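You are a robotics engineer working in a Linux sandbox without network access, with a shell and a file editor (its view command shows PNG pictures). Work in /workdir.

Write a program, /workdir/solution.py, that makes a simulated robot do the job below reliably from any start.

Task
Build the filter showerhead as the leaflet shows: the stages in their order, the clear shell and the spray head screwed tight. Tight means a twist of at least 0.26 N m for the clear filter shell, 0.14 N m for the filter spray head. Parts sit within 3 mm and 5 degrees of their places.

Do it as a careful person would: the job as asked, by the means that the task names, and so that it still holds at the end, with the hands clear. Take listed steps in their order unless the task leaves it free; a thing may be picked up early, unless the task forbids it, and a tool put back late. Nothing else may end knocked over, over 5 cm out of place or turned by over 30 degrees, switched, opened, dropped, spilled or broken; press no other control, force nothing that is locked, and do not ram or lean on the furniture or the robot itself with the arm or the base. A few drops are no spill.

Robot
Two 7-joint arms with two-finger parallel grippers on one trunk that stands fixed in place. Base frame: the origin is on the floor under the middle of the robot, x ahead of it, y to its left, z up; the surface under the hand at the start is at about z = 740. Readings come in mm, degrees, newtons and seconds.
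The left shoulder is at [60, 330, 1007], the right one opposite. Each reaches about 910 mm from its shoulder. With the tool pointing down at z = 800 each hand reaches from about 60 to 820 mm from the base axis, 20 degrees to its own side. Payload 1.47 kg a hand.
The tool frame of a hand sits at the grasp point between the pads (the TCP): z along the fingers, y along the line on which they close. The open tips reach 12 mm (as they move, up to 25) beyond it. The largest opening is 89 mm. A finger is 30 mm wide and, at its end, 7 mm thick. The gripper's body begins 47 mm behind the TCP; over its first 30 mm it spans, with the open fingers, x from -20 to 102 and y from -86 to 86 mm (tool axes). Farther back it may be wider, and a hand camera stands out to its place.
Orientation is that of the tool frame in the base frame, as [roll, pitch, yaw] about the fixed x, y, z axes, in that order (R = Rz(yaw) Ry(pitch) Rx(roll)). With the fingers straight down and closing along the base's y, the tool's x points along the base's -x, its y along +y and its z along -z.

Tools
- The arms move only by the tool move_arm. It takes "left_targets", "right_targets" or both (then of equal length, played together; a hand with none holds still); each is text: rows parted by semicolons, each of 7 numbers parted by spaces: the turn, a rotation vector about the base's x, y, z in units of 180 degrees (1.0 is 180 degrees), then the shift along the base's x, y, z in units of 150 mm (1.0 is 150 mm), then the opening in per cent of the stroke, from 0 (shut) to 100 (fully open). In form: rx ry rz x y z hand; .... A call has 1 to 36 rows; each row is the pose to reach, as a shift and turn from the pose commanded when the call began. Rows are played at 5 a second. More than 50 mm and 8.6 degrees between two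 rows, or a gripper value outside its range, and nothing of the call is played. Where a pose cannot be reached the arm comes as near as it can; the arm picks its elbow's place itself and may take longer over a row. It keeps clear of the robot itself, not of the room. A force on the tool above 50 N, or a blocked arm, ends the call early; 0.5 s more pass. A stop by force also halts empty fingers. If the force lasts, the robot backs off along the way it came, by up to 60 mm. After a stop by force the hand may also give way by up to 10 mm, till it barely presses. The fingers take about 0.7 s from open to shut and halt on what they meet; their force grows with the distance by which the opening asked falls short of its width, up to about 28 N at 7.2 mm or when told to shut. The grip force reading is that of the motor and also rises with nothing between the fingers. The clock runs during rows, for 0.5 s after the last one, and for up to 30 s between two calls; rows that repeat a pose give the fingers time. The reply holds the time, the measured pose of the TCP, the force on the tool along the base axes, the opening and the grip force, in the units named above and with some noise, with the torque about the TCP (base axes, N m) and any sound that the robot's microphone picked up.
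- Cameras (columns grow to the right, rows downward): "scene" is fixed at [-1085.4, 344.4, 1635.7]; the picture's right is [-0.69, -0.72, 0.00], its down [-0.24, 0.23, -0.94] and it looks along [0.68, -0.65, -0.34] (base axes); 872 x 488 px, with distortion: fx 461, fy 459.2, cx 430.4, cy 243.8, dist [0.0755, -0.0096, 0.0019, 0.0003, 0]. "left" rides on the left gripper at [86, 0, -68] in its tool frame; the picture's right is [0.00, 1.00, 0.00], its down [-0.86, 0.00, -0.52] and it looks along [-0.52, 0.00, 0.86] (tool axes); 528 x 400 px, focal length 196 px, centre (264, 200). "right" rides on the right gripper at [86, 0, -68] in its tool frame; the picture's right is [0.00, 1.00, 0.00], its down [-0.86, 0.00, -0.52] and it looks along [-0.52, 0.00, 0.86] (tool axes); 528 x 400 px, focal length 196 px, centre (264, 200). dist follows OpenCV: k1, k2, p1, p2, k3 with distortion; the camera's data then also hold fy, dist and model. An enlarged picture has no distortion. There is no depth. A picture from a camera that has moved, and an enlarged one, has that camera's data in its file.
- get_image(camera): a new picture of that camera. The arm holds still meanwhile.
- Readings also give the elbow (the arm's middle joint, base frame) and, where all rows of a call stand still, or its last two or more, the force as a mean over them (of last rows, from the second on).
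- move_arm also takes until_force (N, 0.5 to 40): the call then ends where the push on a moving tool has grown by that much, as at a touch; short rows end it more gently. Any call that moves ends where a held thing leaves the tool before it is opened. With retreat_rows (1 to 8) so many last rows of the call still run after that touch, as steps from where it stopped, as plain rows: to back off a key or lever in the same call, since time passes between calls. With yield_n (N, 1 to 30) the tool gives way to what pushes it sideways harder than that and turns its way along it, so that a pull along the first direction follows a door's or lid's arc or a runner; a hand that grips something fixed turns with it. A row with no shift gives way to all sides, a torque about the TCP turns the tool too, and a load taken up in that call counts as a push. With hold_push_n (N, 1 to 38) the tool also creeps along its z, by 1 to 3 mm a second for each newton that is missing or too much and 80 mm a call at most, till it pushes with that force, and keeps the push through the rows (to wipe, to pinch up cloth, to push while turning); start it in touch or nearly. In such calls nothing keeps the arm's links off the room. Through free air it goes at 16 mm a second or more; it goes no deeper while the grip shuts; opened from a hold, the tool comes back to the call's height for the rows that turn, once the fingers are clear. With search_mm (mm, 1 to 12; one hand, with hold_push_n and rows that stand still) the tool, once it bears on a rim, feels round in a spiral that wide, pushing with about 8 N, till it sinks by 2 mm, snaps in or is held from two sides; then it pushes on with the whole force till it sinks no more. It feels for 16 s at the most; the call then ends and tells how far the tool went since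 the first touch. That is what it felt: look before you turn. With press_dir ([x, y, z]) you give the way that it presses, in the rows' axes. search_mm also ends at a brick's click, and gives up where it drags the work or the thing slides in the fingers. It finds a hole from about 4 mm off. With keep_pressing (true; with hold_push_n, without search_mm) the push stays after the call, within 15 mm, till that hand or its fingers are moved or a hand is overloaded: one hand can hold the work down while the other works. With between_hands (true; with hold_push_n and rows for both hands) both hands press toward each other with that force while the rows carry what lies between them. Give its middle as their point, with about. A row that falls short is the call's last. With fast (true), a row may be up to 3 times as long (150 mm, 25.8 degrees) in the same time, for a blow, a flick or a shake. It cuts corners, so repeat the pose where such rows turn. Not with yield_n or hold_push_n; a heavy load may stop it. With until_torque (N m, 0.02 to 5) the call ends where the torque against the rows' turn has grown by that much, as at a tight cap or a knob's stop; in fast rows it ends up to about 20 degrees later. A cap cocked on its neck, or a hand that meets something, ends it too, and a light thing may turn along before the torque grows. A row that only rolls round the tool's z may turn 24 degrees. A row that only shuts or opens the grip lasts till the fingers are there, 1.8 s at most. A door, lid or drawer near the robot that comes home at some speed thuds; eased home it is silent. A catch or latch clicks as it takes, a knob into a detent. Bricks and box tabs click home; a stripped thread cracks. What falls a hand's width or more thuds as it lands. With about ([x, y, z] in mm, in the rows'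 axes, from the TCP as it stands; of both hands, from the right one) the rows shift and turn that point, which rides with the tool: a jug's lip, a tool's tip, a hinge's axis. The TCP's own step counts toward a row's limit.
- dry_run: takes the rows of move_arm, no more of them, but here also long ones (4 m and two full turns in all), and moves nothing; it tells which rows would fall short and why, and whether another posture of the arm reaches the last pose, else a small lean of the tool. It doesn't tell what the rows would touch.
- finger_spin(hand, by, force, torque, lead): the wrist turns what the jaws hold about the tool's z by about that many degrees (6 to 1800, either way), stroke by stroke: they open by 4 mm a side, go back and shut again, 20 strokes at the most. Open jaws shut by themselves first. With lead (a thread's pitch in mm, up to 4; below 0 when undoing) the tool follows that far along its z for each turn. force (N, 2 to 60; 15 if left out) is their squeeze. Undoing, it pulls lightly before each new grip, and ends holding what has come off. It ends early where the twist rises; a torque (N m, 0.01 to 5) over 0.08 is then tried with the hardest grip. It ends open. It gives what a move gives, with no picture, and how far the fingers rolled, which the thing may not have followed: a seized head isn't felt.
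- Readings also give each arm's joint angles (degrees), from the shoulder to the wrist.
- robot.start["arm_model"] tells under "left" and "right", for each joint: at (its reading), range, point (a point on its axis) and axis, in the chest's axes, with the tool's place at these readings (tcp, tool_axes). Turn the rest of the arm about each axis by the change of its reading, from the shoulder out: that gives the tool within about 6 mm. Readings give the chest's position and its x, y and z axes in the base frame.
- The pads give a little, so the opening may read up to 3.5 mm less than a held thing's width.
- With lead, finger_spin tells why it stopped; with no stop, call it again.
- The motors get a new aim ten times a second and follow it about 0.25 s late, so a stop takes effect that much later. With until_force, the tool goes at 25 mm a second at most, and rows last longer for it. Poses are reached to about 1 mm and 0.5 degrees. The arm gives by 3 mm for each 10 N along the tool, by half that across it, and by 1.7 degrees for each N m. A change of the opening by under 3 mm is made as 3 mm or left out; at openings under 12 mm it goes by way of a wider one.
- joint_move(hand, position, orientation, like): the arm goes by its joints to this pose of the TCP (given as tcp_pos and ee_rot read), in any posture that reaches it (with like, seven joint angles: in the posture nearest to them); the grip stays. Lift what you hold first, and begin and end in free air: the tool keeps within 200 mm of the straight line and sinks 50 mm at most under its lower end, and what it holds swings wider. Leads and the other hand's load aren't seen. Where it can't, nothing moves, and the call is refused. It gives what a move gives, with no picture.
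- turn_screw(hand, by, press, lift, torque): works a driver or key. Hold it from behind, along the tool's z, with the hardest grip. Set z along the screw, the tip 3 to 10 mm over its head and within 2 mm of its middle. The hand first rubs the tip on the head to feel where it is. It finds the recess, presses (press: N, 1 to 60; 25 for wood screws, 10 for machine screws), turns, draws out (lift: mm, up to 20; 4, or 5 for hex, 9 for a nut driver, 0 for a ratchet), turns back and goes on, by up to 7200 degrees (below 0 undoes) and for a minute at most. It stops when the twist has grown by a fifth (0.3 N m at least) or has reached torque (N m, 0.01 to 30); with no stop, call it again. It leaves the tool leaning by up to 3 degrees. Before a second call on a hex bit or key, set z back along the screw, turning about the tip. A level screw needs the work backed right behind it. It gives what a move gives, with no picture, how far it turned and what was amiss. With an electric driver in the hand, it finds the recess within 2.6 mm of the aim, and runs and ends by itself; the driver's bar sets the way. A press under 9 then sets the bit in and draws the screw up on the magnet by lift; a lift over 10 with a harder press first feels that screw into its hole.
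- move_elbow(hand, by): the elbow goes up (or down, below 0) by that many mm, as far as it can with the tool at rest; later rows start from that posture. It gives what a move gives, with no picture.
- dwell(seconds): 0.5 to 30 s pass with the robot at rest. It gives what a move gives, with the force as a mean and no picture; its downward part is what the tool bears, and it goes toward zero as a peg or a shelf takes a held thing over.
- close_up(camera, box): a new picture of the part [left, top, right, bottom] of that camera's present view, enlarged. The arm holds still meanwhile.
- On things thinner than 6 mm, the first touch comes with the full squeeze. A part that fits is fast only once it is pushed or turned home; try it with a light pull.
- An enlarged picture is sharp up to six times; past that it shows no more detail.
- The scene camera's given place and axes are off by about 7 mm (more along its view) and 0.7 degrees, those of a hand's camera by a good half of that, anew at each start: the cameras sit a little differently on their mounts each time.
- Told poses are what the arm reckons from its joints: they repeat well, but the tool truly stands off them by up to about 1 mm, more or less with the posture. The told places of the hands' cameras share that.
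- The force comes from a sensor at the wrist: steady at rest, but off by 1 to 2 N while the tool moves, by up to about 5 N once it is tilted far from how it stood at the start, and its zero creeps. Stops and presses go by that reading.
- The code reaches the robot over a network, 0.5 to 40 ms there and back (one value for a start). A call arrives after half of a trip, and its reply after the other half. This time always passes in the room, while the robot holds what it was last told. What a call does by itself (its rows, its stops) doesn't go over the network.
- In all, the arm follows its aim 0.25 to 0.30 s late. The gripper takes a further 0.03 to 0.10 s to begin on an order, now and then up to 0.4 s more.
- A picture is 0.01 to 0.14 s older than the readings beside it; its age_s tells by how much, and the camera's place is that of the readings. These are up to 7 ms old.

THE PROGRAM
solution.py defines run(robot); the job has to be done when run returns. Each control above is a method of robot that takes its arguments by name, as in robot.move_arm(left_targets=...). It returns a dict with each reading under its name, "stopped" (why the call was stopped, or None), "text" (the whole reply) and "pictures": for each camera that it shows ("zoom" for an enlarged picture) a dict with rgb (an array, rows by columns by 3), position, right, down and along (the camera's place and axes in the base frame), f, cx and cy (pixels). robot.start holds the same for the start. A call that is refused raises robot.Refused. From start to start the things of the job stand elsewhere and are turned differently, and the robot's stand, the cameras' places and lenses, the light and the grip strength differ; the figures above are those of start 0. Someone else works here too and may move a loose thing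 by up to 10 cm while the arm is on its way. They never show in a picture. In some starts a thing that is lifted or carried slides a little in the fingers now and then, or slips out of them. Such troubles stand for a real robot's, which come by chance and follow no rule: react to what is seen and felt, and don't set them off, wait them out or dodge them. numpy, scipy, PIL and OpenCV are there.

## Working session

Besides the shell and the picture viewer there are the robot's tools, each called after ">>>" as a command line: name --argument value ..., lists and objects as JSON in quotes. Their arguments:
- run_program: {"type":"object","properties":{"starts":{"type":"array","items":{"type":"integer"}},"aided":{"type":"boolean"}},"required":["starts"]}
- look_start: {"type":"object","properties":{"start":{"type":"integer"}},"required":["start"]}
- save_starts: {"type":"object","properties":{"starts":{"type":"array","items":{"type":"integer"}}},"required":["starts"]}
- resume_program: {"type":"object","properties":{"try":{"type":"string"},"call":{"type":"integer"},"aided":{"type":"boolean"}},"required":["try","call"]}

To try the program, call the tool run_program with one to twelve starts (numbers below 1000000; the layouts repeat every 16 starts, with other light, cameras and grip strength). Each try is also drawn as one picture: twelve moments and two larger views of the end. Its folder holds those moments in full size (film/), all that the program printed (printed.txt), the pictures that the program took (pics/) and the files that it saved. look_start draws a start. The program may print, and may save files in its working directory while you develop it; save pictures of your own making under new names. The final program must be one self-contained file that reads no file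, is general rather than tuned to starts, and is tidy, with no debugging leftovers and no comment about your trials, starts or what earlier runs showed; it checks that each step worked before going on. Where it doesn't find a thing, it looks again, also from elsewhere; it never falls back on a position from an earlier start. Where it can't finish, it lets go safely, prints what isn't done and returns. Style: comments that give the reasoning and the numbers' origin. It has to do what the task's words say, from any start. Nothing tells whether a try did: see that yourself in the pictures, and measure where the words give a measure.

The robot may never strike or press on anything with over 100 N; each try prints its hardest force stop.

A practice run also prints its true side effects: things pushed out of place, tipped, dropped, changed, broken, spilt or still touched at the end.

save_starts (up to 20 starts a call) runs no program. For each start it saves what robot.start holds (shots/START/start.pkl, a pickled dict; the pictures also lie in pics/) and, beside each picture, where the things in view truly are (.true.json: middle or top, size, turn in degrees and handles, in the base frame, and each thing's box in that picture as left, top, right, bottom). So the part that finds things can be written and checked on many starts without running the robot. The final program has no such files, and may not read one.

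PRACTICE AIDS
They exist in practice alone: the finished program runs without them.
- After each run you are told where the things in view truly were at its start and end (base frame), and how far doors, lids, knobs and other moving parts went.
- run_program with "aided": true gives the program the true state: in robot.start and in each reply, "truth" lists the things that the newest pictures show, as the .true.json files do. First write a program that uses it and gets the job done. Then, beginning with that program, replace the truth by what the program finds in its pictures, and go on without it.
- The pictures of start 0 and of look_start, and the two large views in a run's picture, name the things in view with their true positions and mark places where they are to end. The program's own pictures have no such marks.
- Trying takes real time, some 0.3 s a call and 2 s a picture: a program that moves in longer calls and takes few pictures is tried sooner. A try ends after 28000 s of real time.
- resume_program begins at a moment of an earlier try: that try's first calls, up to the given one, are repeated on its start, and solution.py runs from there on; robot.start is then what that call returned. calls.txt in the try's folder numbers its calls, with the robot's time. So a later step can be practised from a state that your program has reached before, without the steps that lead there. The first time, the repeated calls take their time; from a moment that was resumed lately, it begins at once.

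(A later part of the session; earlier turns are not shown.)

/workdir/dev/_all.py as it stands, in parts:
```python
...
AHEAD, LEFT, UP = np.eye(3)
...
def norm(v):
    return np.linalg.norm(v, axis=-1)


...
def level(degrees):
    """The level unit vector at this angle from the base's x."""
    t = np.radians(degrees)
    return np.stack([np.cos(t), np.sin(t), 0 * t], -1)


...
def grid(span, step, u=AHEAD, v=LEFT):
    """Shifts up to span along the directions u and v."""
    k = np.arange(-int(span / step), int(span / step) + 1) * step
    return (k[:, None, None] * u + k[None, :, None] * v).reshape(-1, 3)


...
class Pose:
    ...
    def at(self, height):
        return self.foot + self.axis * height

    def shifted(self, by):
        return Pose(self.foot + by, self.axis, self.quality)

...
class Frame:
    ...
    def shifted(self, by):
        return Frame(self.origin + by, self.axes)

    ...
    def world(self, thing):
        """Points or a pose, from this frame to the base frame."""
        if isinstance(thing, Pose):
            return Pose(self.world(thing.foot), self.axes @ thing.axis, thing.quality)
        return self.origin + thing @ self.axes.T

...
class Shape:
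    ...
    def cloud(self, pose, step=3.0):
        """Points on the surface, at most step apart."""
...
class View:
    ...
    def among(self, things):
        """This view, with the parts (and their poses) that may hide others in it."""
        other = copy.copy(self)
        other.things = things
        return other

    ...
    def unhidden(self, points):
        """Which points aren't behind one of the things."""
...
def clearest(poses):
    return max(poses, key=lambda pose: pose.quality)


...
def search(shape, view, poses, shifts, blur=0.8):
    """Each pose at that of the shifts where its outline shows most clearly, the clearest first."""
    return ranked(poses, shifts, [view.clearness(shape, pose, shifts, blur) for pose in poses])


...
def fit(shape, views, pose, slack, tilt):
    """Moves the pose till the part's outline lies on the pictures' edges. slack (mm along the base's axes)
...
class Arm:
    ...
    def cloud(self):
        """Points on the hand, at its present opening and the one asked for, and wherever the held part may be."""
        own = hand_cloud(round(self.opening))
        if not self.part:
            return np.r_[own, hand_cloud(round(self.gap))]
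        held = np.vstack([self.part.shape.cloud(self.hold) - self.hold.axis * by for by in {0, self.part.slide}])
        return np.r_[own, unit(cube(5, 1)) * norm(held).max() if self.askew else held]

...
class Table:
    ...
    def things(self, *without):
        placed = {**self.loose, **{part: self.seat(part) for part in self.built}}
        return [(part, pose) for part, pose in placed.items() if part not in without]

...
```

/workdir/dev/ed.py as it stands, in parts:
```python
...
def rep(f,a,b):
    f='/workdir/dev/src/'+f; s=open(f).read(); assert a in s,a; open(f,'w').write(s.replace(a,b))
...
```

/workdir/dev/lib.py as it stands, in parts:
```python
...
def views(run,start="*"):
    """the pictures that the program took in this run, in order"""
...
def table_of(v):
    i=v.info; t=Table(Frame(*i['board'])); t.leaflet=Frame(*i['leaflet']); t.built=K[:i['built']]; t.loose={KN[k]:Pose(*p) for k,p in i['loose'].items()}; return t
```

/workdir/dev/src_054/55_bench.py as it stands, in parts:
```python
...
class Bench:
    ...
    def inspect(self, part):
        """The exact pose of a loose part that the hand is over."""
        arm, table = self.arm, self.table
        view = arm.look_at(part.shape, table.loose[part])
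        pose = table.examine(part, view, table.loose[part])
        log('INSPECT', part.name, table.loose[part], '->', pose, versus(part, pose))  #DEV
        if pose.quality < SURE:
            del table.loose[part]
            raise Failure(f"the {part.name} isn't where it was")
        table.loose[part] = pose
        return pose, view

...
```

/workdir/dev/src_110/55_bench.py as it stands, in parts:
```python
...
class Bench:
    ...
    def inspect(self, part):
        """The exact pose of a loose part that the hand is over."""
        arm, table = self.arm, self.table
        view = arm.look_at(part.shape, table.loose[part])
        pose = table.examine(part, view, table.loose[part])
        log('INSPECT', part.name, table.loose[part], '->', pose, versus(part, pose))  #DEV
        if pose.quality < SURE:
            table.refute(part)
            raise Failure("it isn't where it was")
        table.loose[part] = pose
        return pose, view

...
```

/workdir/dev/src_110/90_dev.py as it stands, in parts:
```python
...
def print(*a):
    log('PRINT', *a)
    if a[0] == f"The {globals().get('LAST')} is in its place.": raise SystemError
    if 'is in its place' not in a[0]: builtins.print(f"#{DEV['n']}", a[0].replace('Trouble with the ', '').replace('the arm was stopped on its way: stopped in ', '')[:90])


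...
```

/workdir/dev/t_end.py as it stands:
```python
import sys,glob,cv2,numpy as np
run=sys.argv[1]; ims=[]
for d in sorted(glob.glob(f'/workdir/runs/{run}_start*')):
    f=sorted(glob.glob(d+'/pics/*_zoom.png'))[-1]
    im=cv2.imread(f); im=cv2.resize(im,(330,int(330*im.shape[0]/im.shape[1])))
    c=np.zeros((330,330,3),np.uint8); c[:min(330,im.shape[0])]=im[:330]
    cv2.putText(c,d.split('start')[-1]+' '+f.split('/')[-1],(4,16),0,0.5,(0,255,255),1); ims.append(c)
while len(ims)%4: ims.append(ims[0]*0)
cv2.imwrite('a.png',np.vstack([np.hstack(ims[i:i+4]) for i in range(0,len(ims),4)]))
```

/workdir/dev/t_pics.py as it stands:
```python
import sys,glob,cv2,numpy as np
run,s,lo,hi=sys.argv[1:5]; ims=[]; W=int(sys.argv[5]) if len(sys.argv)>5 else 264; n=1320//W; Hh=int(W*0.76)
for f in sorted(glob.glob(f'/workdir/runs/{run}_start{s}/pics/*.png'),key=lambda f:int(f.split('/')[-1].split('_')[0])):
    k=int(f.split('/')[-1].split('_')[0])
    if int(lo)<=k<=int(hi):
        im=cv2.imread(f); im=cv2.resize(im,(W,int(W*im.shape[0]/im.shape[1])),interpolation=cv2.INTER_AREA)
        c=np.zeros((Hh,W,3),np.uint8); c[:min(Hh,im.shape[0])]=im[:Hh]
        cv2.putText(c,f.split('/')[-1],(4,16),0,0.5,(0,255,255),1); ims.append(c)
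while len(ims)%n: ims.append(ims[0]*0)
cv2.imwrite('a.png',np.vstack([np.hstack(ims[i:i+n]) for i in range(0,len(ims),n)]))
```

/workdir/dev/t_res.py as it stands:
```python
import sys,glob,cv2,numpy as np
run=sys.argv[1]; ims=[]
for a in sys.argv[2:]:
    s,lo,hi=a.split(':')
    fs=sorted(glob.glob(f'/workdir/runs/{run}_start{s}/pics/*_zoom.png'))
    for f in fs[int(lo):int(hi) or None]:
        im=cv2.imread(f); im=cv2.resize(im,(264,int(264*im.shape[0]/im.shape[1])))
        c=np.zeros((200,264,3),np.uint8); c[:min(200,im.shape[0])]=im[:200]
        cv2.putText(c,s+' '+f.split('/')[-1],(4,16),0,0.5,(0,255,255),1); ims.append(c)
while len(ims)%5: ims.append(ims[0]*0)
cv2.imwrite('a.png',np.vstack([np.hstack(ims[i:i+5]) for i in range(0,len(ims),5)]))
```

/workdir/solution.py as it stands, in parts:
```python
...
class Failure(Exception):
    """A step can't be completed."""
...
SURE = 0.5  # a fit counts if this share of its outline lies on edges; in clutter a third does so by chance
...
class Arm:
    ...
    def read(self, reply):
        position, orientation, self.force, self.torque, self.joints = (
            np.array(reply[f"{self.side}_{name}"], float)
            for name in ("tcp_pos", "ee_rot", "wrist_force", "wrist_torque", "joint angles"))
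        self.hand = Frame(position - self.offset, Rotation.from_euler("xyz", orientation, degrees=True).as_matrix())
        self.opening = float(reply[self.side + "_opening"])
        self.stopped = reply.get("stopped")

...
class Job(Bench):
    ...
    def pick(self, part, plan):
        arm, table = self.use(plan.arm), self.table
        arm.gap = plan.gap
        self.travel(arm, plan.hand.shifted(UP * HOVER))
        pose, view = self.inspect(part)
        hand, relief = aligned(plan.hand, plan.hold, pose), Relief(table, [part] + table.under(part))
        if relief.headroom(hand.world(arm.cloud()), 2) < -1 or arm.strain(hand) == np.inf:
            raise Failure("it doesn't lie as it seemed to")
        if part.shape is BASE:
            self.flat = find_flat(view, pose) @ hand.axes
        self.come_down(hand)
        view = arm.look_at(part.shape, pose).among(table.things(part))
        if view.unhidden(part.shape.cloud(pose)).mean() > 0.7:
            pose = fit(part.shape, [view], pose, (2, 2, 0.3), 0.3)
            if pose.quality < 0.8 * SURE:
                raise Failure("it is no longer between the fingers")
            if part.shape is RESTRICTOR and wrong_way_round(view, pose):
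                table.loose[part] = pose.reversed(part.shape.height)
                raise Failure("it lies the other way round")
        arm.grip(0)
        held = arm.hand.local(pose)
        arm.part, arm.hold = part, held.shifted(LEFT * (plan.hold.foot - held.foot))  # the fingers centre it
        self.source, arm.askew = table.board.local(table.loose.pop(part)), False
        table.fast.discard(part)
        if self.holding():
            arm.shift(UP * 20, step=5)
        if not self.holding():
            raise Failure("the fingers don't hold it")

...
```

View /workdir/dev/a.png

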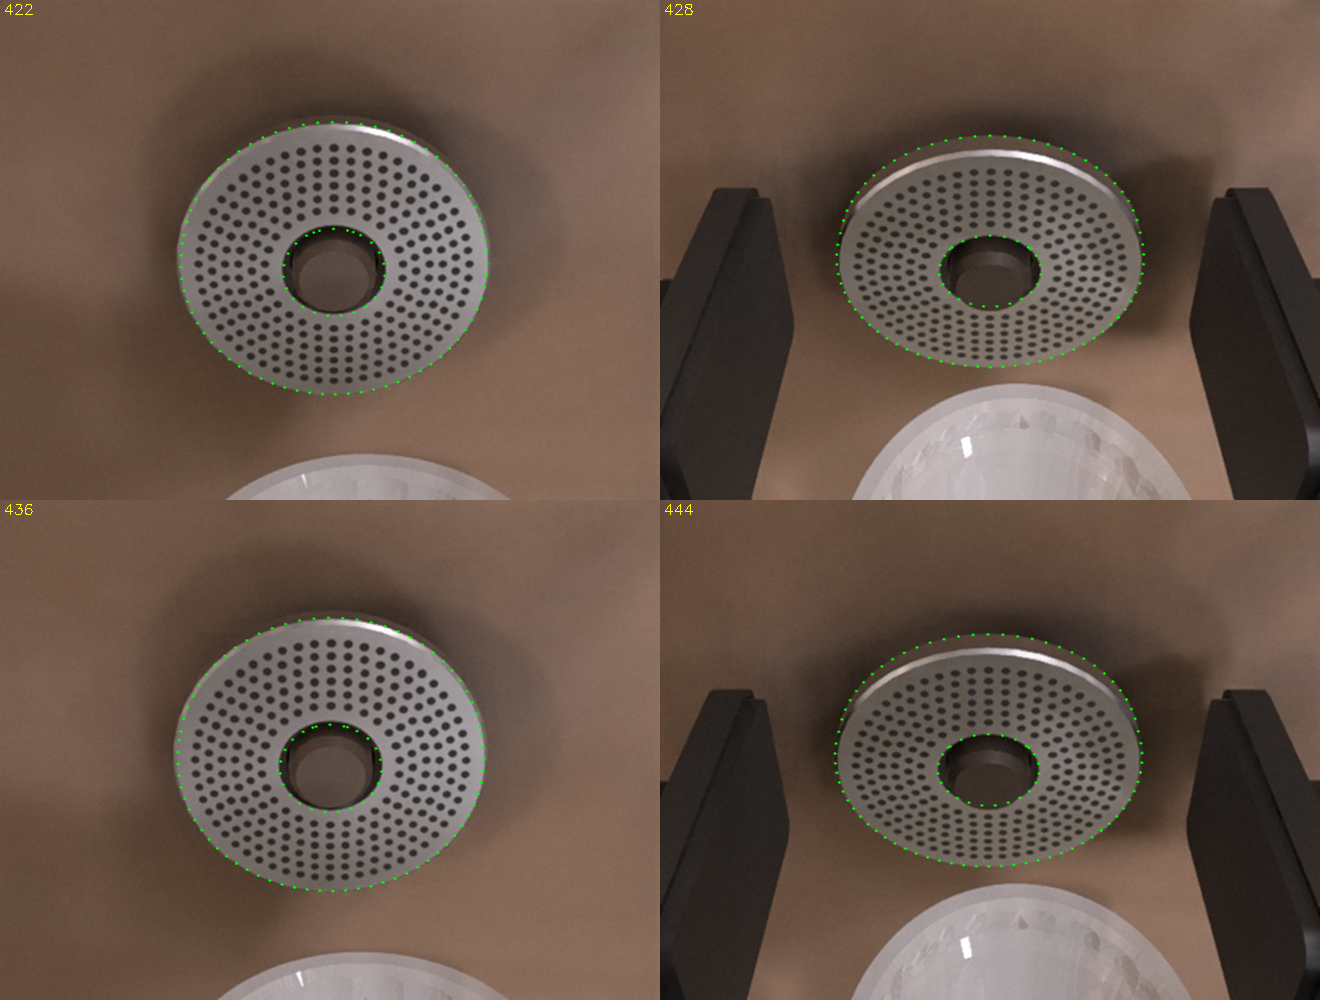

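```bash
cd /workdir/dev && export OMP_NUM_THREADS=1 && ls -d ../runs/*/views.pkl | awk -F/ '{print $3}' | tail -70 | tr '\n' ' '; cat > t_fb.py <<'E'
from lib import *
import collections
ds=sorted(glob.glob('/workdir/runs/*/views.pkl'))[-60:][int(sys.argv[1])::2]
R=collections.defaultdict(list); rng=np.random.default_rng(0)
for d in ds:
    run,start=d.split('/')[-2].split('_start')
    try: V=views(int(run),start)
    except Exception as e: continue
    for v in V:
        if 'loose' not in v.info or not v.info.get('leaflet'): continue
        t=table_of(v)
        for part,pose in t.loose.items():
            if norm(part.shape.cloud(pose)-v.hand.world(UP*18)).min()<22 and part.width<v.opening<part.width+20:
                w=v.among(t.things(part))
                if w.unhidden(part.shape.cloud(pose)).mean()<=0.7: continue
                a=fit(part.shape,[w],pose,(2,2,.3),.3)
                b=fit(part.shape,[w],search(part.shape,w,[pose],grid(2.5,.5))[0],(2,2,.3),.3)
                p=a.shifted(level(rng.uniform(0,360))*2)
                c=fit(part.shape,[w],p,(2,2,.3),.3)
                e=clearest([c,fit(part.shape,[w],search(part.shape,w,[p],grid(2.5,.5))[0],(2,2,.3),.3)])
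                m=part.shape.height/2
                R[part.name].append([a.quality,b.quality,norm(a.at(m)-pose.at(m)),norm(a.at(m)-clearest([a,b]).at(m)),c.quality,e.quality,norm(c.at(m)-a.at(m)),norm(e.at(m)-a.at(m))])
                if a.quality<.45 or norm(a.foot-clearest([a,b]).foot)>.6: print(run,start,v.file[-12:],part.name,np.array(R[part.name][-1]))
for k,r in R.items():
    r=np.array(r); r=r[r[:,0]>.4]
    print(k,len(r),'q min',r[:,0].min().round(2),'moved',np.percentile(r[:,2],[50,90,100]),'diff',r[:,3].max().round(2),'2mm off: rejected',(r[:,4]<.4).sum(),(r[:,5]<.4).sum(),'wrong',(r[:,6]>1).sum(),(r[:,7]>1).sum())
E
python t_fb.py 0 > fb0.txt 2>&1 & python t_fb.py 1 > fb1.txt 2>&1; wait; cat fb0.txt fb1.txt
```

```text
085_start613 085_start619 086_start612 086_start613 086_start619 087_start612 087_start616 087_start618 087_start619 088_start619 089_start612 090_start612 090_start613 090_start618 090_start619 090_start700 090_start701 090_start702 090_start703 090_start704 090_start705 090_start706 090_start707 091_start708 091_start709 091_start710 091_start711 091_start712 091_start713 091_start714 091_start715 091_start716 091_start717 091_start718 091_start719 092_start714 093_start714 094_start720 094_start721 094_start722 094_start723 094_start724 094_start726 094_start727 094_start729 094_start730 094_start731 094_start732 094_start735 102_start712 102_start75003 102_start814 104_start904 105_start904 106_start904 107_start100 107_start101 107_start102 107_start103 107_start105 107_start106 107_start107 107_start109 107_start96 107_start97 107_start98 107_start99 108_start101 109_start100 110_start109 spray head 27 q min 0.7 moved [0.24 0.38 0.86] diff 0.09 2mm off: rejected 2 0 wrong 3 0
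shell 68 q min 0.64 moved [0.47 0.86 1.25] diff 0.03 2mm off: rejected 0 0 wrong 1 0
base 53 q min 0.64 moved [0.48 1.44 1.67] diff 0.01 2mm off: rejected 1 0 wrong 0 0
seal 34 q min 0.54 moved [0.28 0.53 1.72] diff 0.0 2mm off: rejected 0 0 wrong 1 0
lower screen 23 q min 0.63 moved [0.35 0.74 0.78] diff 0.05 2mm off: rejected 4 0 wrong 5 0
cotton stage 25 q min 0.87 moved [0.28 0.45 0.69] diff 0.02 2mm off: rejected 0 0 wrong 0 0
copper stage 26 q min 0.89 moved [0.28 0.56 0.65] diff 0.02 2mm off: rejected 1 0 wrong 1 0
carbon stage 23 q min 0.84 moved [0.28 0.51 0.65] diff 0.01 2mm off: rejected 0 0 wrong 0 0
mineral stage 24 q min 0.88 moved [0.32 0.53 0.81] diff 0.01 2mm off: rejected 0 0 wrong 0 0
upper screen 22 q min 0.67 moved [0.43 0.63 0.69] diff 0.51 2mm off: rejected 3 0 wrong 4 0
restrictor 22 q min 0.87 moved [0.19 0.33 0.54] diff 0.03 2mm off: rejected 0 0 wrong 1 0
090 706 513_zoom.png restrictor [0.08 0.09 1.25 3.97 0.1  0.1  1.88 1.88]
094 730 312_zoom.png copper stage [0.09 0.09 0.74 0.   0.08 0.09 3.14 4.  ]
094 732 344_zoom.png cotton stage [0.1  0.11 0.47 1.88 0.08 0.12 2.   2.68]
base 50 q min 0.71 moved [0.45 1.11 1.78] diff 0.02 2mm off: rejected 0 0 wrong 0 0
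seal 30 q min 0.8 moved [0.27 0.44 0.71] diff 0.0 2mm off: rejected 0 0 wrong 0 0
lower screen 24 q min 0.6 moved [0.39 0.57 0.73] diff 0.4 2mm off: rejected 1 0 wrong 5 0
cotton stage 24 q min 0.88 moved [0.3  0.5  0.58] diff 0.02 2mm off: rejected 0 0 wrong 0 0
copper stage 23 q min 0.89 moved [0.32 0.71 0.91] diff 0.01 2mm off: rejected 0 0 wrong 0 0
carbon stage 24 q min 0.86 moved [0.28 0.39 1.06] diff 0.01 2mm off: rejected 0 0 wrong 0 0
mineral stage 23 q min 0.89 moved [0.24 0.47 0.69] diff 0.01 2mm off: rejected 0 0 wrong 0 0
upper screen 24 q min 0.62 moved [0.35 0.63 0.81] diff 0.02 2mm off: rejected 1 0 wrong 3 0
shell 52 q min 0.75 moved [0.5  0.84 1.11] diff 0.01 2mm off: rejected 0 0 wrong 0 0
restrictor 23 q min 0.72 moved [0.34 0.71 0.96] diff 0.5 2mm off: rejected 0 0 wrong 0 0
spray head 22 q min 0.8 moved [0.33 0.47 0.56] diff 0.01 2mm off: rejected 1 0 wrong 3 0
```

```bash
cd /workdir/dev && export OMP_NUM_THREADS=1 && python - <<'E'
from ed import *
rep(J,"""            pose = fit(part.shape, [view], pose, (2, 2, 0.3), 0.3)
            if pose.quality < 0.8 * SURE:
                raise Failure("it is no longer between the fingers")
""","""            starts = [pose] + search(part.shape, view, [pose], grid(2.5, 0.5))  # a fit alone can miss from 2 mm off
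            pose = clearest(fit(part.shape, [view], start, (2, 2, 0.3), 0.3) for start in starts)
            if pose.quality < 0.8 * SURE:
                raise Failure(f"the {part.name} doesn't show between the open fingers")
""")
rep(B,"""raise Failure("it isn't where it was")""","""raise Failure(f"the {part.name} isn't where it was")""")
s=open(B).read() if '/' in B else open('src/'+B).read()
print(repr(s[-40:]))
E
printf '\n' >> src/55_bench.py; cd .. && sh dev/build.sh final && diff dev/final_111.py solution.py; awk 'length>120' solution.py; cp solution.py dev/final_113.py
```

```text
unknown attrs: ['Refused', 'start']
unused: [] []
1771a1772
> Traceback (most recent call last):
  File "<stdin>", line 2, in <module>
  File "/workdir/dev/ed.py", line 4, in rep
    f='/workdir/dev/src/'+f; s=open(f).read(); assert a in s,a; open(f,'w').write(s.replace(a,b))
                                                      ^^^^^^
AssertionError:             pose = fit(part.shape, [view], pose, (2, 2, 0.3), 0.3)
            if pose.quality < 0.8 * SURE:
                raise Failure("it is no longer between the fingers")
```

```bash
cd /workdir/dev && export OMP_NUM_THREADS=1 && grep -n -B4 -A1 "no longer between" src/60_job.py; python - <<'E'
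from ed import *
rep(J,"""            pose = fit(part.shape, [view], pose, (2, 2, 0.3), 0.3)
""","""            starts = [pose] + search(part.shape, view, [pose], grid(2.5, 0.5))  # a fit alone can miss from 2 mm off
            pose = clearest(fit(part.shape, [view], start, (2, 2, 0.3), 0.3) for start in starts)
""")
rep(J,"""Failure("it is no longer between the fingers")""","""Failure(f"the {part.name} doesn't show between the open fingers")""")
rep(B,"""raise Failure("it isn't where it was")""","""raise Failure(f"the {part.name} isn't where it was")""")
E
cd .. && sh dev/build.sh final && diff dev/final_111.py solution.py; awk 'length>120' solution.py; cp solution.py dev/final_113.py
```

```text
130-        if view.unhidden(part.shape.cloud(pose)).mean() > 0.7:
131-            pose = fit(part.shape, [view], pose, (2, 2, 0.3), 0.3)
132-            log('THERE', pose.foot - table.loose[part].foot, pose, versus(part, pose))  #DEV
133-            if pose.quality < 0.8 * SURE:
134:                raise Failure("it is no longer between the fingers")
135-            if part.shape is RESTRICTOR and wrong_way_round(view, pose):
unknown attrs: ['Refused', 'start']
unused: [] []
1714c1714
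<             raise Failure("it isn't where it was")
---
>             raise Failure(f"the {part.name} isn't where it was")
1771a1772
> 
1898c1899,1900
<             pose = fit(part.shape, [view], pose, (2, 2, 0.3), 0.3)
---
>             starts = [pose] + search(part.shape, view, [pose], grid(2.5, 0.5))  # a fit alone can miss from 2 mm off
>             pose = clearest(fit(part.shape, [view], start, (2, 2, 0.3), 0.3) for start in starts)
1900c1902
<                 raise Failure("it is no longer between the fingers")
---
>                 raise Failure(f"the {part.name} doesn't show between the open fingers")
```

>>> run_program --starts '[1200,1201,1202,1203,1204,1205,1206,1207,1208,1209,1210,1211]'

```text
start 1200: the program ran to its end; ended at 904 s after 534 calls; force stops 0; side effects: none; picture: runs/113_start1200/film.png
truly, at the start (base frame, mm): shower filter base middle [438.0, -185.0, 809.0], turned -15.0 degrees; filter housing seal middle [448.0, 34.0, 757.0], turned -89.0 degrees; steel filter screen middle [447.0, 124.0, 758.0], turned -89.0 degrees; cotton filter stage middle [646.0, -382.0, 747.0], turned 108.0 degrees; copper filter stage middle [664.0, 128.0, 755.0], turned 54.0 degrees; carbon filter stage middle [522.0, -179.0, 755.0], turned -167.0 degrees; mineral filter stage middle [576.0, 146.0, 755.0], turned -135.0 degrees; steel filter screen middle [453.0, -306.0, 758.0], turned -89.0 degrees; flow restrictor middle [386.0, -39.0, 757.0], turned -21.0 degrees; clear filter shell middle [607.0, -228.0, 776.0], turned -129.0 degrees; filter spray head middle [654.0, -2.0, 780.0], turned -99.0 degrees; brown work board middle [535.0, -89.0, 752.0], turned -89.0 degrees
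truly, at the end (base frame, mm): shower filter base middle [560.0, -89.0, 809.0], turned -32.0 degrees; filter housing seal middle [561.0, -89.0, 780.0], turned -110.0 degrees; steel filter screen middle [560.0, -89.0, 854.0], turned -94.0 degrees; cotton filter stage middle [560.0, -89.0, 803.0], turned 108.0 degrees; copper filter stage middle [561.0, -89.0, 817.0], turned 95.0 degrees; carbon filter stage middle [560.0, -89.0, 831.0], turned 153.0 degrees; mineral filter stage middle [560.0, -89.0, 845.0], turned -139.0 degrees; flow restrictor middle [560.0, -89.0, 895.0], turned -24.0 degrees; clear filter shell middle [560.0, -89.0, 837.0], turned 64.0 degrees; filter spray head middle [560.0, -89.0, 916.0], turned -101.0 degrees
The base is in its place.
The seal is in its place.
The lower screen is in its place.
The cotton stage is in its place.
The copper stage is in its place.
The carbon stage is in its place.
The mineral stage is in its place.
The upper screen is in its place.
The shell is tightened with 0.59 N m.
The shell is in its place.
The restrictor is in its place.
The spray head is tightened with 0.35 N m.
The spray head is in its place.
The showerhead is built.

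start 1201: the program ran to its end; ended at 910 s after 528 calls; force stops 0; side effects: none; picture: runs/113_start1201/film.png
truly, at the start (base frame, mm): shower filter base middle [290.0, -61.0, 809.0], turned -109.0 degrees; filter housing seal middle [359.0, 135.0, 757.0], turned -90.0 degrees; steel filter screen middle [359.0, 225.0, 758.0], turned -90.0 degrees; cotton filter stage middle [530.0, -254.0, 755.0], turned -17.0 degrees; copper filter stage middle [560.0, 23.0, 755.0], turned 51.0 degrees; carbon filter stage middle [434.0, -77.0, 755.0], turned 95.0 degrees; mineral filter stage middle [415.0, 302.0, 747.0], turned -29.0 degrees; steel filter screen middle [359.0, -205.0, 758.0], turned -90.0 degrees; flow restrictor middle [298.0, 3.0, 757.0], turned -118.0 degrees; clear filter shell middle [523.0, -96.0, 776.0], turned -48.0 degrees; filter spray head middle [518.0, 167.0, 780.0], turned 16.0 degrees; brown work board middle [444.0, 10.0, 752.0], turned -90.0 degrees
truly, at the end (base frame, mm): shower filter base middle [469.0, 10.0, 809.0], turned -93.0 degrees; filter housing seal middle [470.0, 10.0, 780.0], turned -111.0 degrees; steel filter screen middle [469.0, 10.0, 854.0], turned -95.0 degrees; cotton filter stage middle [469.0, 10.0, 803.0], turned -24.0 degrees; copper filter stage middle [469.0, 10.0, 817.0], turned 92.0 degrees; carbon filter stage middle [469.0, 10.0, 831.0], turned 167.0 degrees; mineral filter stage middle [469.0, 10.0, 845.0], turned -35.0 degrees; flow restrictor middle [469.0, 10.0, 895.0], turned -120.0 degrees; clear filter shell middle [469.0, 10.0, 837.0], turned 63.0 degrees; filter spray head middle [469.0, 10.0, 916.0], turned 14.0 degrees
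The base is in its place.
The seal is in its place.
The lower screen is in its place.
The cotton stage is in its place.
The copper stage is in its place.
The carbon stage is in its place.
The mineral stage is in its place.
The upper screen is in its place.
The shell is tightened with 0.53 N m.
The shell is in its place.
The restrictor is in its place.
The spray head is tightened with 0.30 N m.
The spray head is in its place.
The showerhead is built.

start 1202: the program ran to its end; ended at 1019 s after 582 calls; force stops 0; side effects: none; picture: runs/113_start1202/film.png
truly, at the start (base frame, mm): shower filter base middle [480.0, -146.0, 809.0], turned -80.0 degrees; filter housing seal middle [443.0, -18.0, 757.0], turned -92.0 degrees; steel filter screen middle [446.0, 73.0, 758.0], turned -92.0 degrees; cotton filter stage middle [674.0, -412.0, 754.0], turned -47.0 degrees; copper filter stage middle [605.0, 23.0, 755.0], turned -136.0 degrees; carbon filter stage middle [538.0, -240.0, 755.0], turned 88.0 degrees; mineral filter stage middle [514.0, 152.0, 747.0], turned 65.0 degrees; steel filter screen middle [434.0, -357.0, 758.0], turned -92.0 degrees; flow restrictor middle [476.0, -214.0, 757.0], turned -156.0 degrees; clear filter shell middle [648.0, -291.0, 775.0], turned 177.0 degrees; filter spray head middle [639.0, -203.0, 780.0], turned 4.0 degrees; brown work board middle [525.0, -145.0, 752.0], turned -92.0 degrees
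truly, at the end (base frame, mm): shower filter base middle [550.0, -145.0, 809.0], turned -95.0 degrees; filter housing seal middle [551.0, -145.0, 780.0], turned -110.0 degrees; steel filter screen middle [551.0, -146.0, 794.0], turned -98.0 degrees; cotton filter stage middle [551.0, -146.0, 803.0], turned -92.0 degrees; copper filter stage middle [550.0, -146.0, 817.0], turned -142.0 degrees; carbon filter stage middle [550.0, -146.0, 831.0], turned 37.0 degrees; mineral filter stage middle [550.0, -146.0, 845.0], turned 60.0 degrees; steel filter screen middle [550.0, -146.0, 854.0], turned -98.0 degrees; clear filter shell middle [550.0, -145.0, 837.0], turned 73.0 degrees; filter spray head middle [550.0, -145.0, 916.0], turned 122.0 degrees
truly, parts that move: heated towel rail switch slides from 0 (shut) to 13 (open) mm: 0 at the start, 0 to 0 on the way, 0 at the end
The base is in its place.
The seal is in its place.
The lower screen is in its place.
The cotton stage is in its place.
The copper stage is in its place.
The carbon stage is in its place.
The mineral stage is in its place.
The upper screen is in its place.
The shell is tightened with 0.51 N m.
The shell is in its place.
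The restrictor is in its place.
The spray head is tightened with 0.29 N m.
The spray head is in its place.
The showerhead is built.

start 1203: the program ran to its end; ended at 852 s after 488 calls; force stops 0; side effects: none; picture: runs/113_start1203/film.png
truly, at the start (base frame, mm): shower filter base middle [364.0, -72.0, 809.0], turned 13.0 degrees; filter housing seal middle [405.0, 139.0, 757.0], turned -91.0 degrees; steel filter screen middle [406.0, 230.0, 758.0], turned -90.0 degrees; cotton filter stage middle [623.0, -264.0, 752.0], turned -20.0 degrees; copper filter stage middle [633.0, -40.0, 755.0], turned 92.0 degrees; carbon filter stage middle [491.0, -67.0, 755.0], turned 36.0 degrees; mineral filter stage middle [516.0, 103.0, 755.0], turned -43.0 degrees; steel filter screen middle [402.0, -200.0, 758.0], turned -90.0 degrees; flow restrictor middle [337.0, 39.0, 757.0], turned -106.0 degrees; clear filter shell middle [624.0, -130.0, 776.0], turned 90.0 degrees; filter spray head middle [656.0, 296.0, 772.0], turned 175.0 degrees; brown work board middle [489.0, 14.0, 752.0], turned -90.0 degrees
truly, at the end (base frame, mm): shower filter base middle [514.0, 14.0, 809.0], turned 26.0 degrees; filter housing seal middle [515.0, 14.0, 780.0], turned -107.0 degrees; steel filter screen middle [514.0, 14.0, 794.0], turned -95.0 degrees; cotton filter stage middle [514.0, 14.0, 803.0], turned -27.0 degrees; copper filter stage middle [514.0, 14.0, 817.0], turned 88.0 degrees; carbon filter stage middle [514.0, 14.0, 831.0], turned 47.0 degrees; mineral filter stage middle [515.0, 14.0, 845.0], turned -92.0 degrees; steel filter screen middle [515.0, 14.0, 854.0], turned -95.0 degrees; flow restrictor middle [514.0, 14.0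, 895.0], turned -117.0 degrees; clear filter shell middle [514.0, 14.0, 837.0], turned -117.0 degrees; filter spray head middle [514.0, 14.0, 916.0], turned 172.0 degrees
The base is in its place.
The seal is in its place.
The lower screen is in its place.
The cotton stage is in its place.
The copper stage is in its place.
The carbon stage is in its place.
The mineral stage is in its place.
The upper screen is in its place.
The shell is tightened with 0.56 N m.
The shell is in its place.
The restrictor is in its place.
The spray head is tightened with 0.33 N m.
The spray head is in its place.
The showerhead is built.

start 1204: the program ran to its end; ended at 1043 s after 563 calls; force stops 0; side effects: none; picture: runs/113_start1204/film.png
truly, at the start (base frame, mm): shower filter base middle [446.0, -40.0, 809.0], turned 58.0 degrees; filter housing seal middle [498.0, 59.0, 757.0], turned -89.0 degrees; steel filter screen middle [496.0, 149.0, 758.0], turned -89.0 degrees; cotton filter stage middle [695.0, -384.0, 747.0], turned 97.0 degrees; copper filter stage middle [728.0, -4.0, 755.0], turned -76.0 degrees; carbon filter stage middle [528.0, -51.0, 755.0], turned -95.0 degrees; mineral filter stage middle [571.0, 68.0, 755.0], turned -169.0 degrees; steel filter screen middle [504.0, -281.0, 758.0], turned -89.0 degrees; flow restrictor middle [431.0, -201.0, 757.0], turned -105.0 degrees; clear filter shell middle [654.0, -200.0, 776.0], turned -179.0 degrees; filter spray head middle [672.0, -84.0, 780.0], turned 10.0 degrees; brown work board middle [585.0, -64.0, 752.0], turned -89.0 degrees
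truly, at the end (base frame, mm): shower filter base middle [610.0, -64.0, 809.0], turned -32.0 degrees; filter housing seal middle [611.0, -63.0, 780.0], turned -93.0 degrees; steel filter screen middle [610.0, -64.0, 794.0], turned -34.0 degrees; cotton filter stage middle [611.0, -63.0, 803.0], turned 154.0 degrees; copper filter stage middle [611.0, -64.0, 817.0], turned -21.0 degrees; carbon filter stage middle [610.0, -64.0, 831.0], turned -114.0 degrees; mineral filter stage middle [610.0, -64.0, 845.0], turned -173.0 degrees; steel filter screen middle [610.0, -64.0, 854.0], turned -93.0 degrees; clear filter shell middle [610.0, -64.0, 837.0], turned 80.0 degrees; filter spray head middle [610.0, -64.0, 916.0], turned 128.0 degrees
The base is in its place.
The seal is in its place.
The lower screen is in its place.
The cotton stage is in its place.
The copper stage is in its place.
The carbon stage is in its place.
The mineral stage is in its place.
The upper screen is in its place.
The shell is tightened with 0.55 N m.
The shell is in its place.
The restrictor is in its place.
The spray head is tightened with 0.31 N m.
The spray head is in its place.
The showerhead is built.

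start 1205: the program ran to its end; ended at 1045 s after 597 calls; force stops 0; side effects: none; picture: runs/113_start1205/film.png
truly, at the start (base frame, mm): shower filter base middle [323.0, -137.0, 809.0], turned 119.0 degrees; filter housing seal middle [359.0, 34.0, 757.0], turned -90.0 degrees; steel filter screen middle [359.0, 125.0, 758.0], turned -90.0 degrees; cotton filter stage middle [438.0, -396.0, 747.0], turned -150.0 degrees; copper filter stage middle [529.0, 199.0, 747.0], turned 80.0 degrees; carbon filter stage middle [426.0, -170.0, 755.0], turned 9.0 degrees; mineral filter stage middle [430.0, 155.0, 755.0], turned 25.0 degrees; steel filter screen middle [359.0, -305.0, 758.0], turned -90.0 degrees; flow restrictor middle [377.0, -28.0, 757.0], turned -120.0 degrees; clear filter shell middle [554.0, -167.0, 776.0], turned 110.0 degrees; filter spray head middle [529.0, 108.0, 780.0], turned -128.0 degrees; brown work board middle [444.0, -90.0, 752.0], turned -90.0 degrees; shower filter leaflet middle [732.0, -96.0, 873.0], turned -92.0 degrees
truly, at the end (base frame, mm): shower filter base middle [469.0, -90.0, 809.0], turned 87.0 degrees; filter housing seal middle [470.0, -90.0, 780.0], turned 8.0 degrees; steel filter screen middle [469.0, -90.0, 794.0], turned -66.0 degrees; cotton filter stage middle [470.0, -91.0, 803.0], turned 160.0 degrees; copper filter stage middle [470.0, -90.0, 817.0], turned -104.0 degrees; carbon filter stage middle [470.0, -90.0, 831.0], turned 9.0 degrees; mineral filter stage middle [469.0, -90.0, 845.0], turned 18.0 degrees; steel filter screen middle [470.0, -90.0, 854.0], turned -94.0 degrees; flow restrictor middle [470.0, -90.0, 895.0], turned -108.0 degrees; clear filter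 shell middle [469.0, -90.0, 837.0], turned -81.0 degrees; filter spray head middle [469.0, -90.0, 916.0], turned -130.0 degrees
truly, parts that move: heated towel rail switch slides from 0 (shut) to 13 (open) mm: 0 at the start, 0 to 0 on the way, 0 at the end
The base is in its place.
The seal is in its place.
The lower screen is in its place.
The cotton stage is in its place.
The copper stage is in its place.
Trouble with the carbon stage: the carbon stage doesn't show between the open fingers.
The carbon stage is in its place.
The mineral stage is in its place.
The upper screen is in its place.
The shell is tightened with 0.47 N m.
The shell is in its place.
The restrictor is in its place.
The spray head is tightened with 0.28 N m.
The spray head is in its place.
The showerhead is built.

start 1206: the program ran to its end; ended at 916 s after 523 calls; force stops 0; side effects: none; picture: runs/113_start1206/film.png
truly, at the start (base frame, mm): shower filter base middle [340.0, 6.0, 809.0], turned -81.0 degrees; filter housing seal middle [359.0, 84.0, 757.0], turned -90.0 degrees; steel filter screen middle [359.0, 175.0, 758.0], turned -90.0 degrees; cotton filter stage middle [578.0, -199.0, 755.0], turned -50.0 degrees; copper filter stage middle [507.0, 267.0, 747.0], turned 11.0 degrees; carbon filter stage middle [386.0, -134.0, 755.0], turned 153.0 degrees; mineral filter stage middle [477.0, 158.0, 755.0], turned 78.0 degrees; steel filter screen middle [359.0, -255.0, 758.0], turned -90.0 degrees; flow restrictor middle [438.0, -137.0, 757.0], turned -26.0 degrees; clear filter shell middle [566.0, -114.0, 776.0], turned -123.0 degrees; filter spray head middle [586.0, 222.0, 780.0], turned -98.0 degrees; brown work board middle [444.0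, -40.0, 752.0], turned -90.0 degrees; shower filter leaflet middle [749.0, -10.0, 873.0], turned -93.0 degrees
truly, at the end (base frame, mm): shower filter base middle [469.0, -40.0, 809.0], turned -93.0 degrees; filter housing seal middle [469.0, -40.0, 780.0], turned -110.0 degrees; steel filter screen middle [469.0, -41.0, 794.0], turned -93.0 degrees; cotton filter stage middle [470.0, -40.0, 803.0], turned 98.0 degrees; copper filter stage middle [469.0, -40.0, 817.0], turned 157.0 degrees; carbon filter stage middle [469.0, -40.0, 831.0], turned 89.0 degrees; mineral filter stage middle [469.0, -40.0, 845.0], turned 74.0 degrees; steel filter screen middle [469.0, -40.0, 854.0], turned -94.0 degrees; flow restrictor middle [469.0, -40.0, 895.0], turned 36.0 degrees; clear filter shell middle [469.0, -40.0, 837.0], turned 63.0 degrees; filter spray head middle [469.0, -40.0, 916.0], turned -100.0 degrees
The base is in its place.
The seal is in its place.
The lower screen is in its place.
The cotton stage is in its place.
The copper stage is in its place.
The carbon stage is in its place.
The mineral stage is in its place.
The upper screen is in its place.
The shell is tightened with 0.50 N m.
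The shell is in its place.
The restrictor is in its place.
The spray head is tightened with 0.35 N m.
The spray head is in its place.
The showerhead is built.

start 1207: the program ran to its end; ended at 918 s after 533 calls; force stops 0; side effects: none; picture: runs/113_start1207/film.png
truly, at the start (base frame, mm): shower filter base middle [410.0, -99.0, 809.0], turned 176.0 degrees; filter housing seal middle [459.0, 84.0, 757.0], turned -90.0 degrees; steel filter screen middle [459.0, 175.0, 758.0], turned -90.0 degrees; cotton filter stage middle [584.0, -214.0, 755.0], turned 146.0 degrees; copper filter stage middle [644.0, 143.0, 755.0], turned 143.0 degrees; carbon filter stage middle [376.0, -21.0, 753.0], turned -38.0 degrees; mineral filter stage middle [565.0, 113.0, 755.0], turned -95.0 degrees; steel filter screen middle [459.0, -255.0, 758.0], turned -90.0 degrees; flow restrictor middle [376.0, -269.0, 749.0], turned 75.0 degrees; clear filter shell middle [667.0, -61.0, 776.0], turned -7.0 degrees; filter spray head middle [602.0, 286.0, 772.0], turned 7.0 degrees; brown work board middle [544.0, -40.0, 752.0], turned -90.0 degrees
truly, at the end (base frame, mm): shower filter base middle [569.0, -40.0, 809.0], turned 147.0 degrees; filter housing seal middle [570.0, -40.0, 780.0], turned -94.0 degrees; steel filter screen middle [569.0, -40.0, 854.0], turned -92.0 degrees; cotton filter stage middle [569.0, -40.0, 803.0], turned 144.0 degrees; copper filter stage middle [569.0, -40.0, 817.0], turned 141.0 degrees; carbon filter stage middle [569.0, -40.0, 831.0], turned -130.0 degrees; mineral filter stage middle [569.0, -40.0, 845.0], turned -97.0 degrees; clear filter shell middle [569.0, -40.0, 837.0], turned 106.0 degrees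; filter spray head middle [569.0, -40.0, 916.0], turned 10.0 degrees
truly, parts that move: heated towel rail switch slides from 0 (shut) to 13 (open) mm: 0 at the start, 0 to 0 on the way, 0 at the end
The base is in its place.
The seal is in its place.
The lower screen is in its place.
The cotton stage is in its place.
The copper stage is in its place.
The carbon stage is in its place.
The mineral stage is in its place.
The upper screen is in its place.
The shell is tightened with 0.54 N m.
The shell is in its place.
The restrictor is in its place.
The spray head is tightened with 0.26 N m.
The spray head is in its place.
The showerhead is built.

start 1208: the program ran to its end; ended at 860 s after 475 calls; force stops 0; side effects: none; picture: runs/113_start1208/film.png
truly, at the start (base frame, mm): shower filter base middle [419.0, -40.0, 809.0], turned -90.0 degrees; filter housing seal middle [309.0, 85.0, 757.0], turned -90.0 degrees; steel filter screen middle [309.0, 175.0, 758.0], turned -90.0 degrees; cotton filter stage middle [309.0, -337.0, 747.0], turned -146.0 degrees; copper filter stage middle [536.0, 290.0, 747.0], turned -146.0 degrees; carbon filter stage middle [390.0, -198.0, 755.0], turned 32.0 degrees; mineral filter stage middle [412.0, 252.0, 747.0], turned -63.0 degrees; steel filter screen middle [309.0, -255.0, 758.0], turned -90.0 degrees; flow restrictor middle [364.0, -36.0, 757.0], turned 120.0 degrees; clear filter shell middle [505.0, -50.0, 776.0], turned -70.0 degrees; filter spray head middle [486.0, 56.0, 780.0], turned -35.0 degrees; brown work board middle [394.0, -40.0, 752.0], turned -90.0 degrees; shower filter leaflet middle [719.0, -95.0, 873.0], turned -98.0 degrees
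truly, at the end (base frame, mm): shower filter base middle [419.0, -40.0, 809.0], turned -93.0 degrees; filter housing seal middle [420.0, -40.0, 780.0], turned -18.0 degrees; steel filter screen middle [419.0, -40.0, 854.0], turned -94.0 degrees; cotton filter stage middle [419.0, -40.0, 803.0], turned 178.0 degrees; copper filter stage middle [419.0, -40.0, 817.0], turned -151.0 degrees; carbon filter stage middle [419.0, -40.0, 831.0], turned 28.0 degrees; mineral filter stage middle [419.0, -40.0, 845.0], turned -68.0 degrees; flow restrictor middle [419.0, -39.0, 895.0], turned 27.0 degrees; clear filter shell middle [419.0, -40.0, 837.0], turned 92.0 degrees; filter spray head middle [419.0, -40.0, 916.0], turned -52.0 degrees
The seal is in its place.
The lower screen is in its place.
The cotton stage is in its place.
The copper stage is in its place.
The carbon stage is in its place.
The mineral stage is in its place.
The upper screen is in its place.
The shell is tightened with 0.56 N m.
The shell is in its place.
The restrictor is in its place.
The spray head is tightened with 0.27 N m.
The spray head is in its place.
The showerhead is built.

start 1209: the program ran to its end; ended at 953 s after 557 calls; force stops 0; side effects: none; picture: runs/113_start1209/film.png
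truly, at the start (base frame, mm): shower filter base middle [392.0, 34.0, 809.0], turned 56.0 degrees; filter housing seal middle [436.0, 175.0, 757.0], turned -88.0 degrees; steel filter screen middle [433.0, 266.0, 758.0], turned -88.0 degrees; cotton filter stage middle [533.0, -188.0, 755.0], turned -29.0 degrees; copper filter stage middle [704.0, 344.0, 747.0], turned 119.0 degrees; carbon filter stage middle [479.0, -19.0, 755.0], turned -76.0 degrees; mineral filter stage middle [554.0, 353.0, 747.0], turned -99.0 degrees; steel filter screen middle [448.0, -164.0, 758.0], turned -88.0 degrees; flow restrictor middle [481.0, -68.0, 757.0], turned 71.0 degrees; clear filter shell middle [646.0, 4.0, 776.0], turned 120.0 degrees; filter spray head middle [654.0, 175.0, 780.0], turned -21.0 degrees; brown work board middle [526.0, 53.0, 752.0], turned -88.0 degrees
truly, at the end (base frame, mm): shower filter base middle [551.0, 54.0, 809.0], turned 29.0 degrees; filter housing seal middle [551.0, 54.0, 780.0], turned -78.0 degrees; steel filter screen middle [550.0, 54.0, 854.0], turned -91.0 degrees; cotton filter stage middle [551.0, 54.0, 803.0], turned -31.0 degrees; copper filter stage middle [551.0, 54.0, 817.0], turned 115.0 degrees; carbon filter stage middle [550.0, 54.0, 831.0], turned -93.0 degrees; mineral filter stage middle [550.0, 54.0, 845.0], turned -102.0 degrees; steel filter screen middle [550.0, 55.0, 794.0], turned -91.0 degrees; flow restrictor middle [551.0, 55.0, 895.0], turned 69.0 degrees; clear filter shell middle [551.0, 54.0, 837.0], turned 97.0 degrees; filter spray head middle [551.0, 54.0, 916.0], turned -23.0 degrees
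truly, parts that move: heated towel rail switch slides from 0 (shut) to 13 (open) mm: 0 at the start, 0 to 0 on the way, 0 at the end
Trouble with the base: the shell isn't where it was.
The base is in its place.
The seal is in its place.
The lower screen is in its place.
The cotton stage is in its place.
The copper stage is in its place.
The carbon stage is in its place.
The mineral stage is in its place.
The upper screen is in its place.
The shell is tightened with 0.51 N m.
The shell is in its place.
The restrictor is in its place.
The spray head is tightened with 0.32 N m.
The spray head is in its place.
The showerhead is built.

start 1210: the program ran to its end; ended at 945 s after 552 calls; force stops 0; side effects: none; picture: runs/113_start1210/film.png
truly, at the start (base frame, mm): shower filter base middle [505.0, -43.0, 809.0], turned -83.0 degrees; filter housing seal middle [409.0, 184.0, 757.0], turned -90.0 degrees; steel filter screen middle [409.0, 275.0, 758.0], turned -90.0 degrees; cotton filter stage middle [485.0, -213.0, 753.0], turned 39.0 degrees; copper filter stage middle [624.0, 266.0, 755.0], turned -17.0 degrees; carbon filter stage middle [373.0, -79.0, 755.0], turned -25.0 degrees; mineral filter stage middle [499.0, 334.0, 753.0], turned 104.0 degrees; steel filter screen middle [409.0, -155.0, 758.0], turned -90.0 degrees; flow restrictor middle [396.0, -23.0, 757.0], turned 153.0 degrees; clear filter shell middle [627.0, 44.0, 776.0], turned 65.0 degrees; filter spray head middle [642.0, 362.0, 772.0], turned -166.0 degrees; brown work board middle [494.0, 60.0, 752.0], turned -90.0 degrees; shower filter leaflet middle [822.0, 73.0, 873.0], turned -91.0 degrees
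truly, at the end (base frame, mm): shower filter base middle [519.0, 60.0, 809.0], turned -93.0 degrees; filter housing seal middle [519.0, 60.0, 780.0], turned -109.0 degrees; steel filter screen middle [519.0, 60.0, 854.0], turned -99.0 degrees; cotton filter stage middle [520.0, 60.0, 803.0], turned 29.0 degrees; copper filter stage middle [520.0, 60.0, 817.0], turned -27.0 degrees; carbon filter stage middle [520.0, 60.0, 831.0], turned -36.0 degrees; mineral filter stage middle [520.0, 60.0, 845.0], turned 92.0 degrees; steel filter screen middle [519.0, 60.0, 794.0], turned -100.0 degrees; flow restrictor middle [519.0, 60.0, 895.0], turned 150.0 degrees; clear filter shell middle [519.0, 60.0, 837.0], turned -118.0 degrees; filter spray head middle [519.0, 60.0, 916.0], turned -168.0 degrees
The base is in its place.
The seal is in its place.
The lower screen is in its place.
The cotton stage is in its place.
Trouble with the copper stage: the hand met something on its way down.
The copper stage is in its place.
The carbon stage is in its place.
The mineral stage is in its place.
The upper screen is in its place.
The shell is tightened with 0.53 N m.
The shell is in its place.
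The restrictor is in its place.
The spray head is tightened with 0.27 N m.
The spray head is in its place.
The showerhead is built.

start 1211: the program ran to its end; ended at 1030 s after 618 calls; force stops 0; side effects: none; picture: runs/113_start1211/film.png
truly, at the start (base frame, mm): shower filter base middle [294.0, -84.0, 809.0], turned -26.0 degrees; filter housing seal middle [359.0, 84.0, 757.0], turned -90.0 degrees; steel filter screen middle [359.0, 175.0, 758.0], turned -90.0 degrees; cotton filter stage middle [512.0, -214.0, 755.0], turned 38.0 degrees; copper filter stage middle [503.0, 284.0, 747.0], turned -125.0 degrees; carbon filter stage middle [287.0, 75.0, 755.0], turned 104.0 degrees; mineral filter stage middle [475.0, 104.0, 755.0], turned 76.0 degrees; steel filter screen middle [359.0, -255.0, 758.0], turned -90.0 degrees; flow restrictor middle [325.0, -24.0, 757.0], turned -178.0 degrees; clear filter shell middle [546.0, -24.0, 776.0], turned 90.0 degrees; filter spray head middle [573.0, 65.0, 780.0], turned -178.0 degrees; brown work board middle [444.0, -40.0, 752.0], turned -90.0 degrees; shower filter leaflet middle [751.0, 8.0, 873.0], turned -91.0 degrees
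truly, at the end (base frame, mm): shower filter base middle [469.0, -40.0, 809.0], turned -33.0 degrees; filter housing seal middle [470.0, -40.0, 780.0], turned -16.0 degrees; steel filter screen middle [469.0, -40.0, 794.0], turned -92.0 degrees; cotton filter stage middle [469.0, -40.0, 803.0], turned 35.0 degrees; copper filter stage middle [469.0, -40.0, 817.0], turned -125.0 degrees; carbon filter stage middle [469.0, -40.0, 831.0], turned 102.0 degrees; mineral filter stage middle [469.0, -40.0, 845.0], turned 43.0 degrees; steel filter screen middle [469.0, -40.0, 854.0], turned 69.0 degrees; flow restrictor middle [469.0, -40.0, 895.0], turned -179.0 degrees; clear filter shell middle [469.0, -40.0, 837.0], turned 91.0 degrees; filter spray head middle [469.0, -40.0, 916.0], turned -179.0 degrees
The base is in its place.
The seal is in its place.
The lower screen is in its place.
The cotton stage is in its place.
The copper stage is in its place.
The carbon stage is in its place.
The mineral stage is in its place.
The upper screen is in its place.
The shell is tightened with 0.52 N m.
The shell is in its place.
The restrictor is in its place.
The spray head is tightened with 0.36 N m.
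The spray head is in its place.
The showerhead is built.
```

```bash
cd /workdir/dev && export OMP_NUM_THREADS=1 && python t_end.py 113 && cp a.png e.png && python t_res.py 113 1202:-11:-7 1204:-11:-8 1207:-10:-7 && cp a.png m0.png && python t_pics.py 113 1205 335 395 165 && cp a.png m1.png && python t_pics.py 113 1209 78 105 165 && cp a.png m2.png && python t_pics.py 113 1210 255 325 165 && cp a.png m3.png && python -c "
import cv2,numpy as np
bar=np.full((8,1320,3),255,np.uint8)
cv2.imwrite('a.png',np.vstack([x for k in (0,1,2,3) for x in (cv2.imread(f'm{k}.png'),bar)]))"; cmp ../solution.py ../runs/113_start1211/solution.py && echo same
```

```text
same
```

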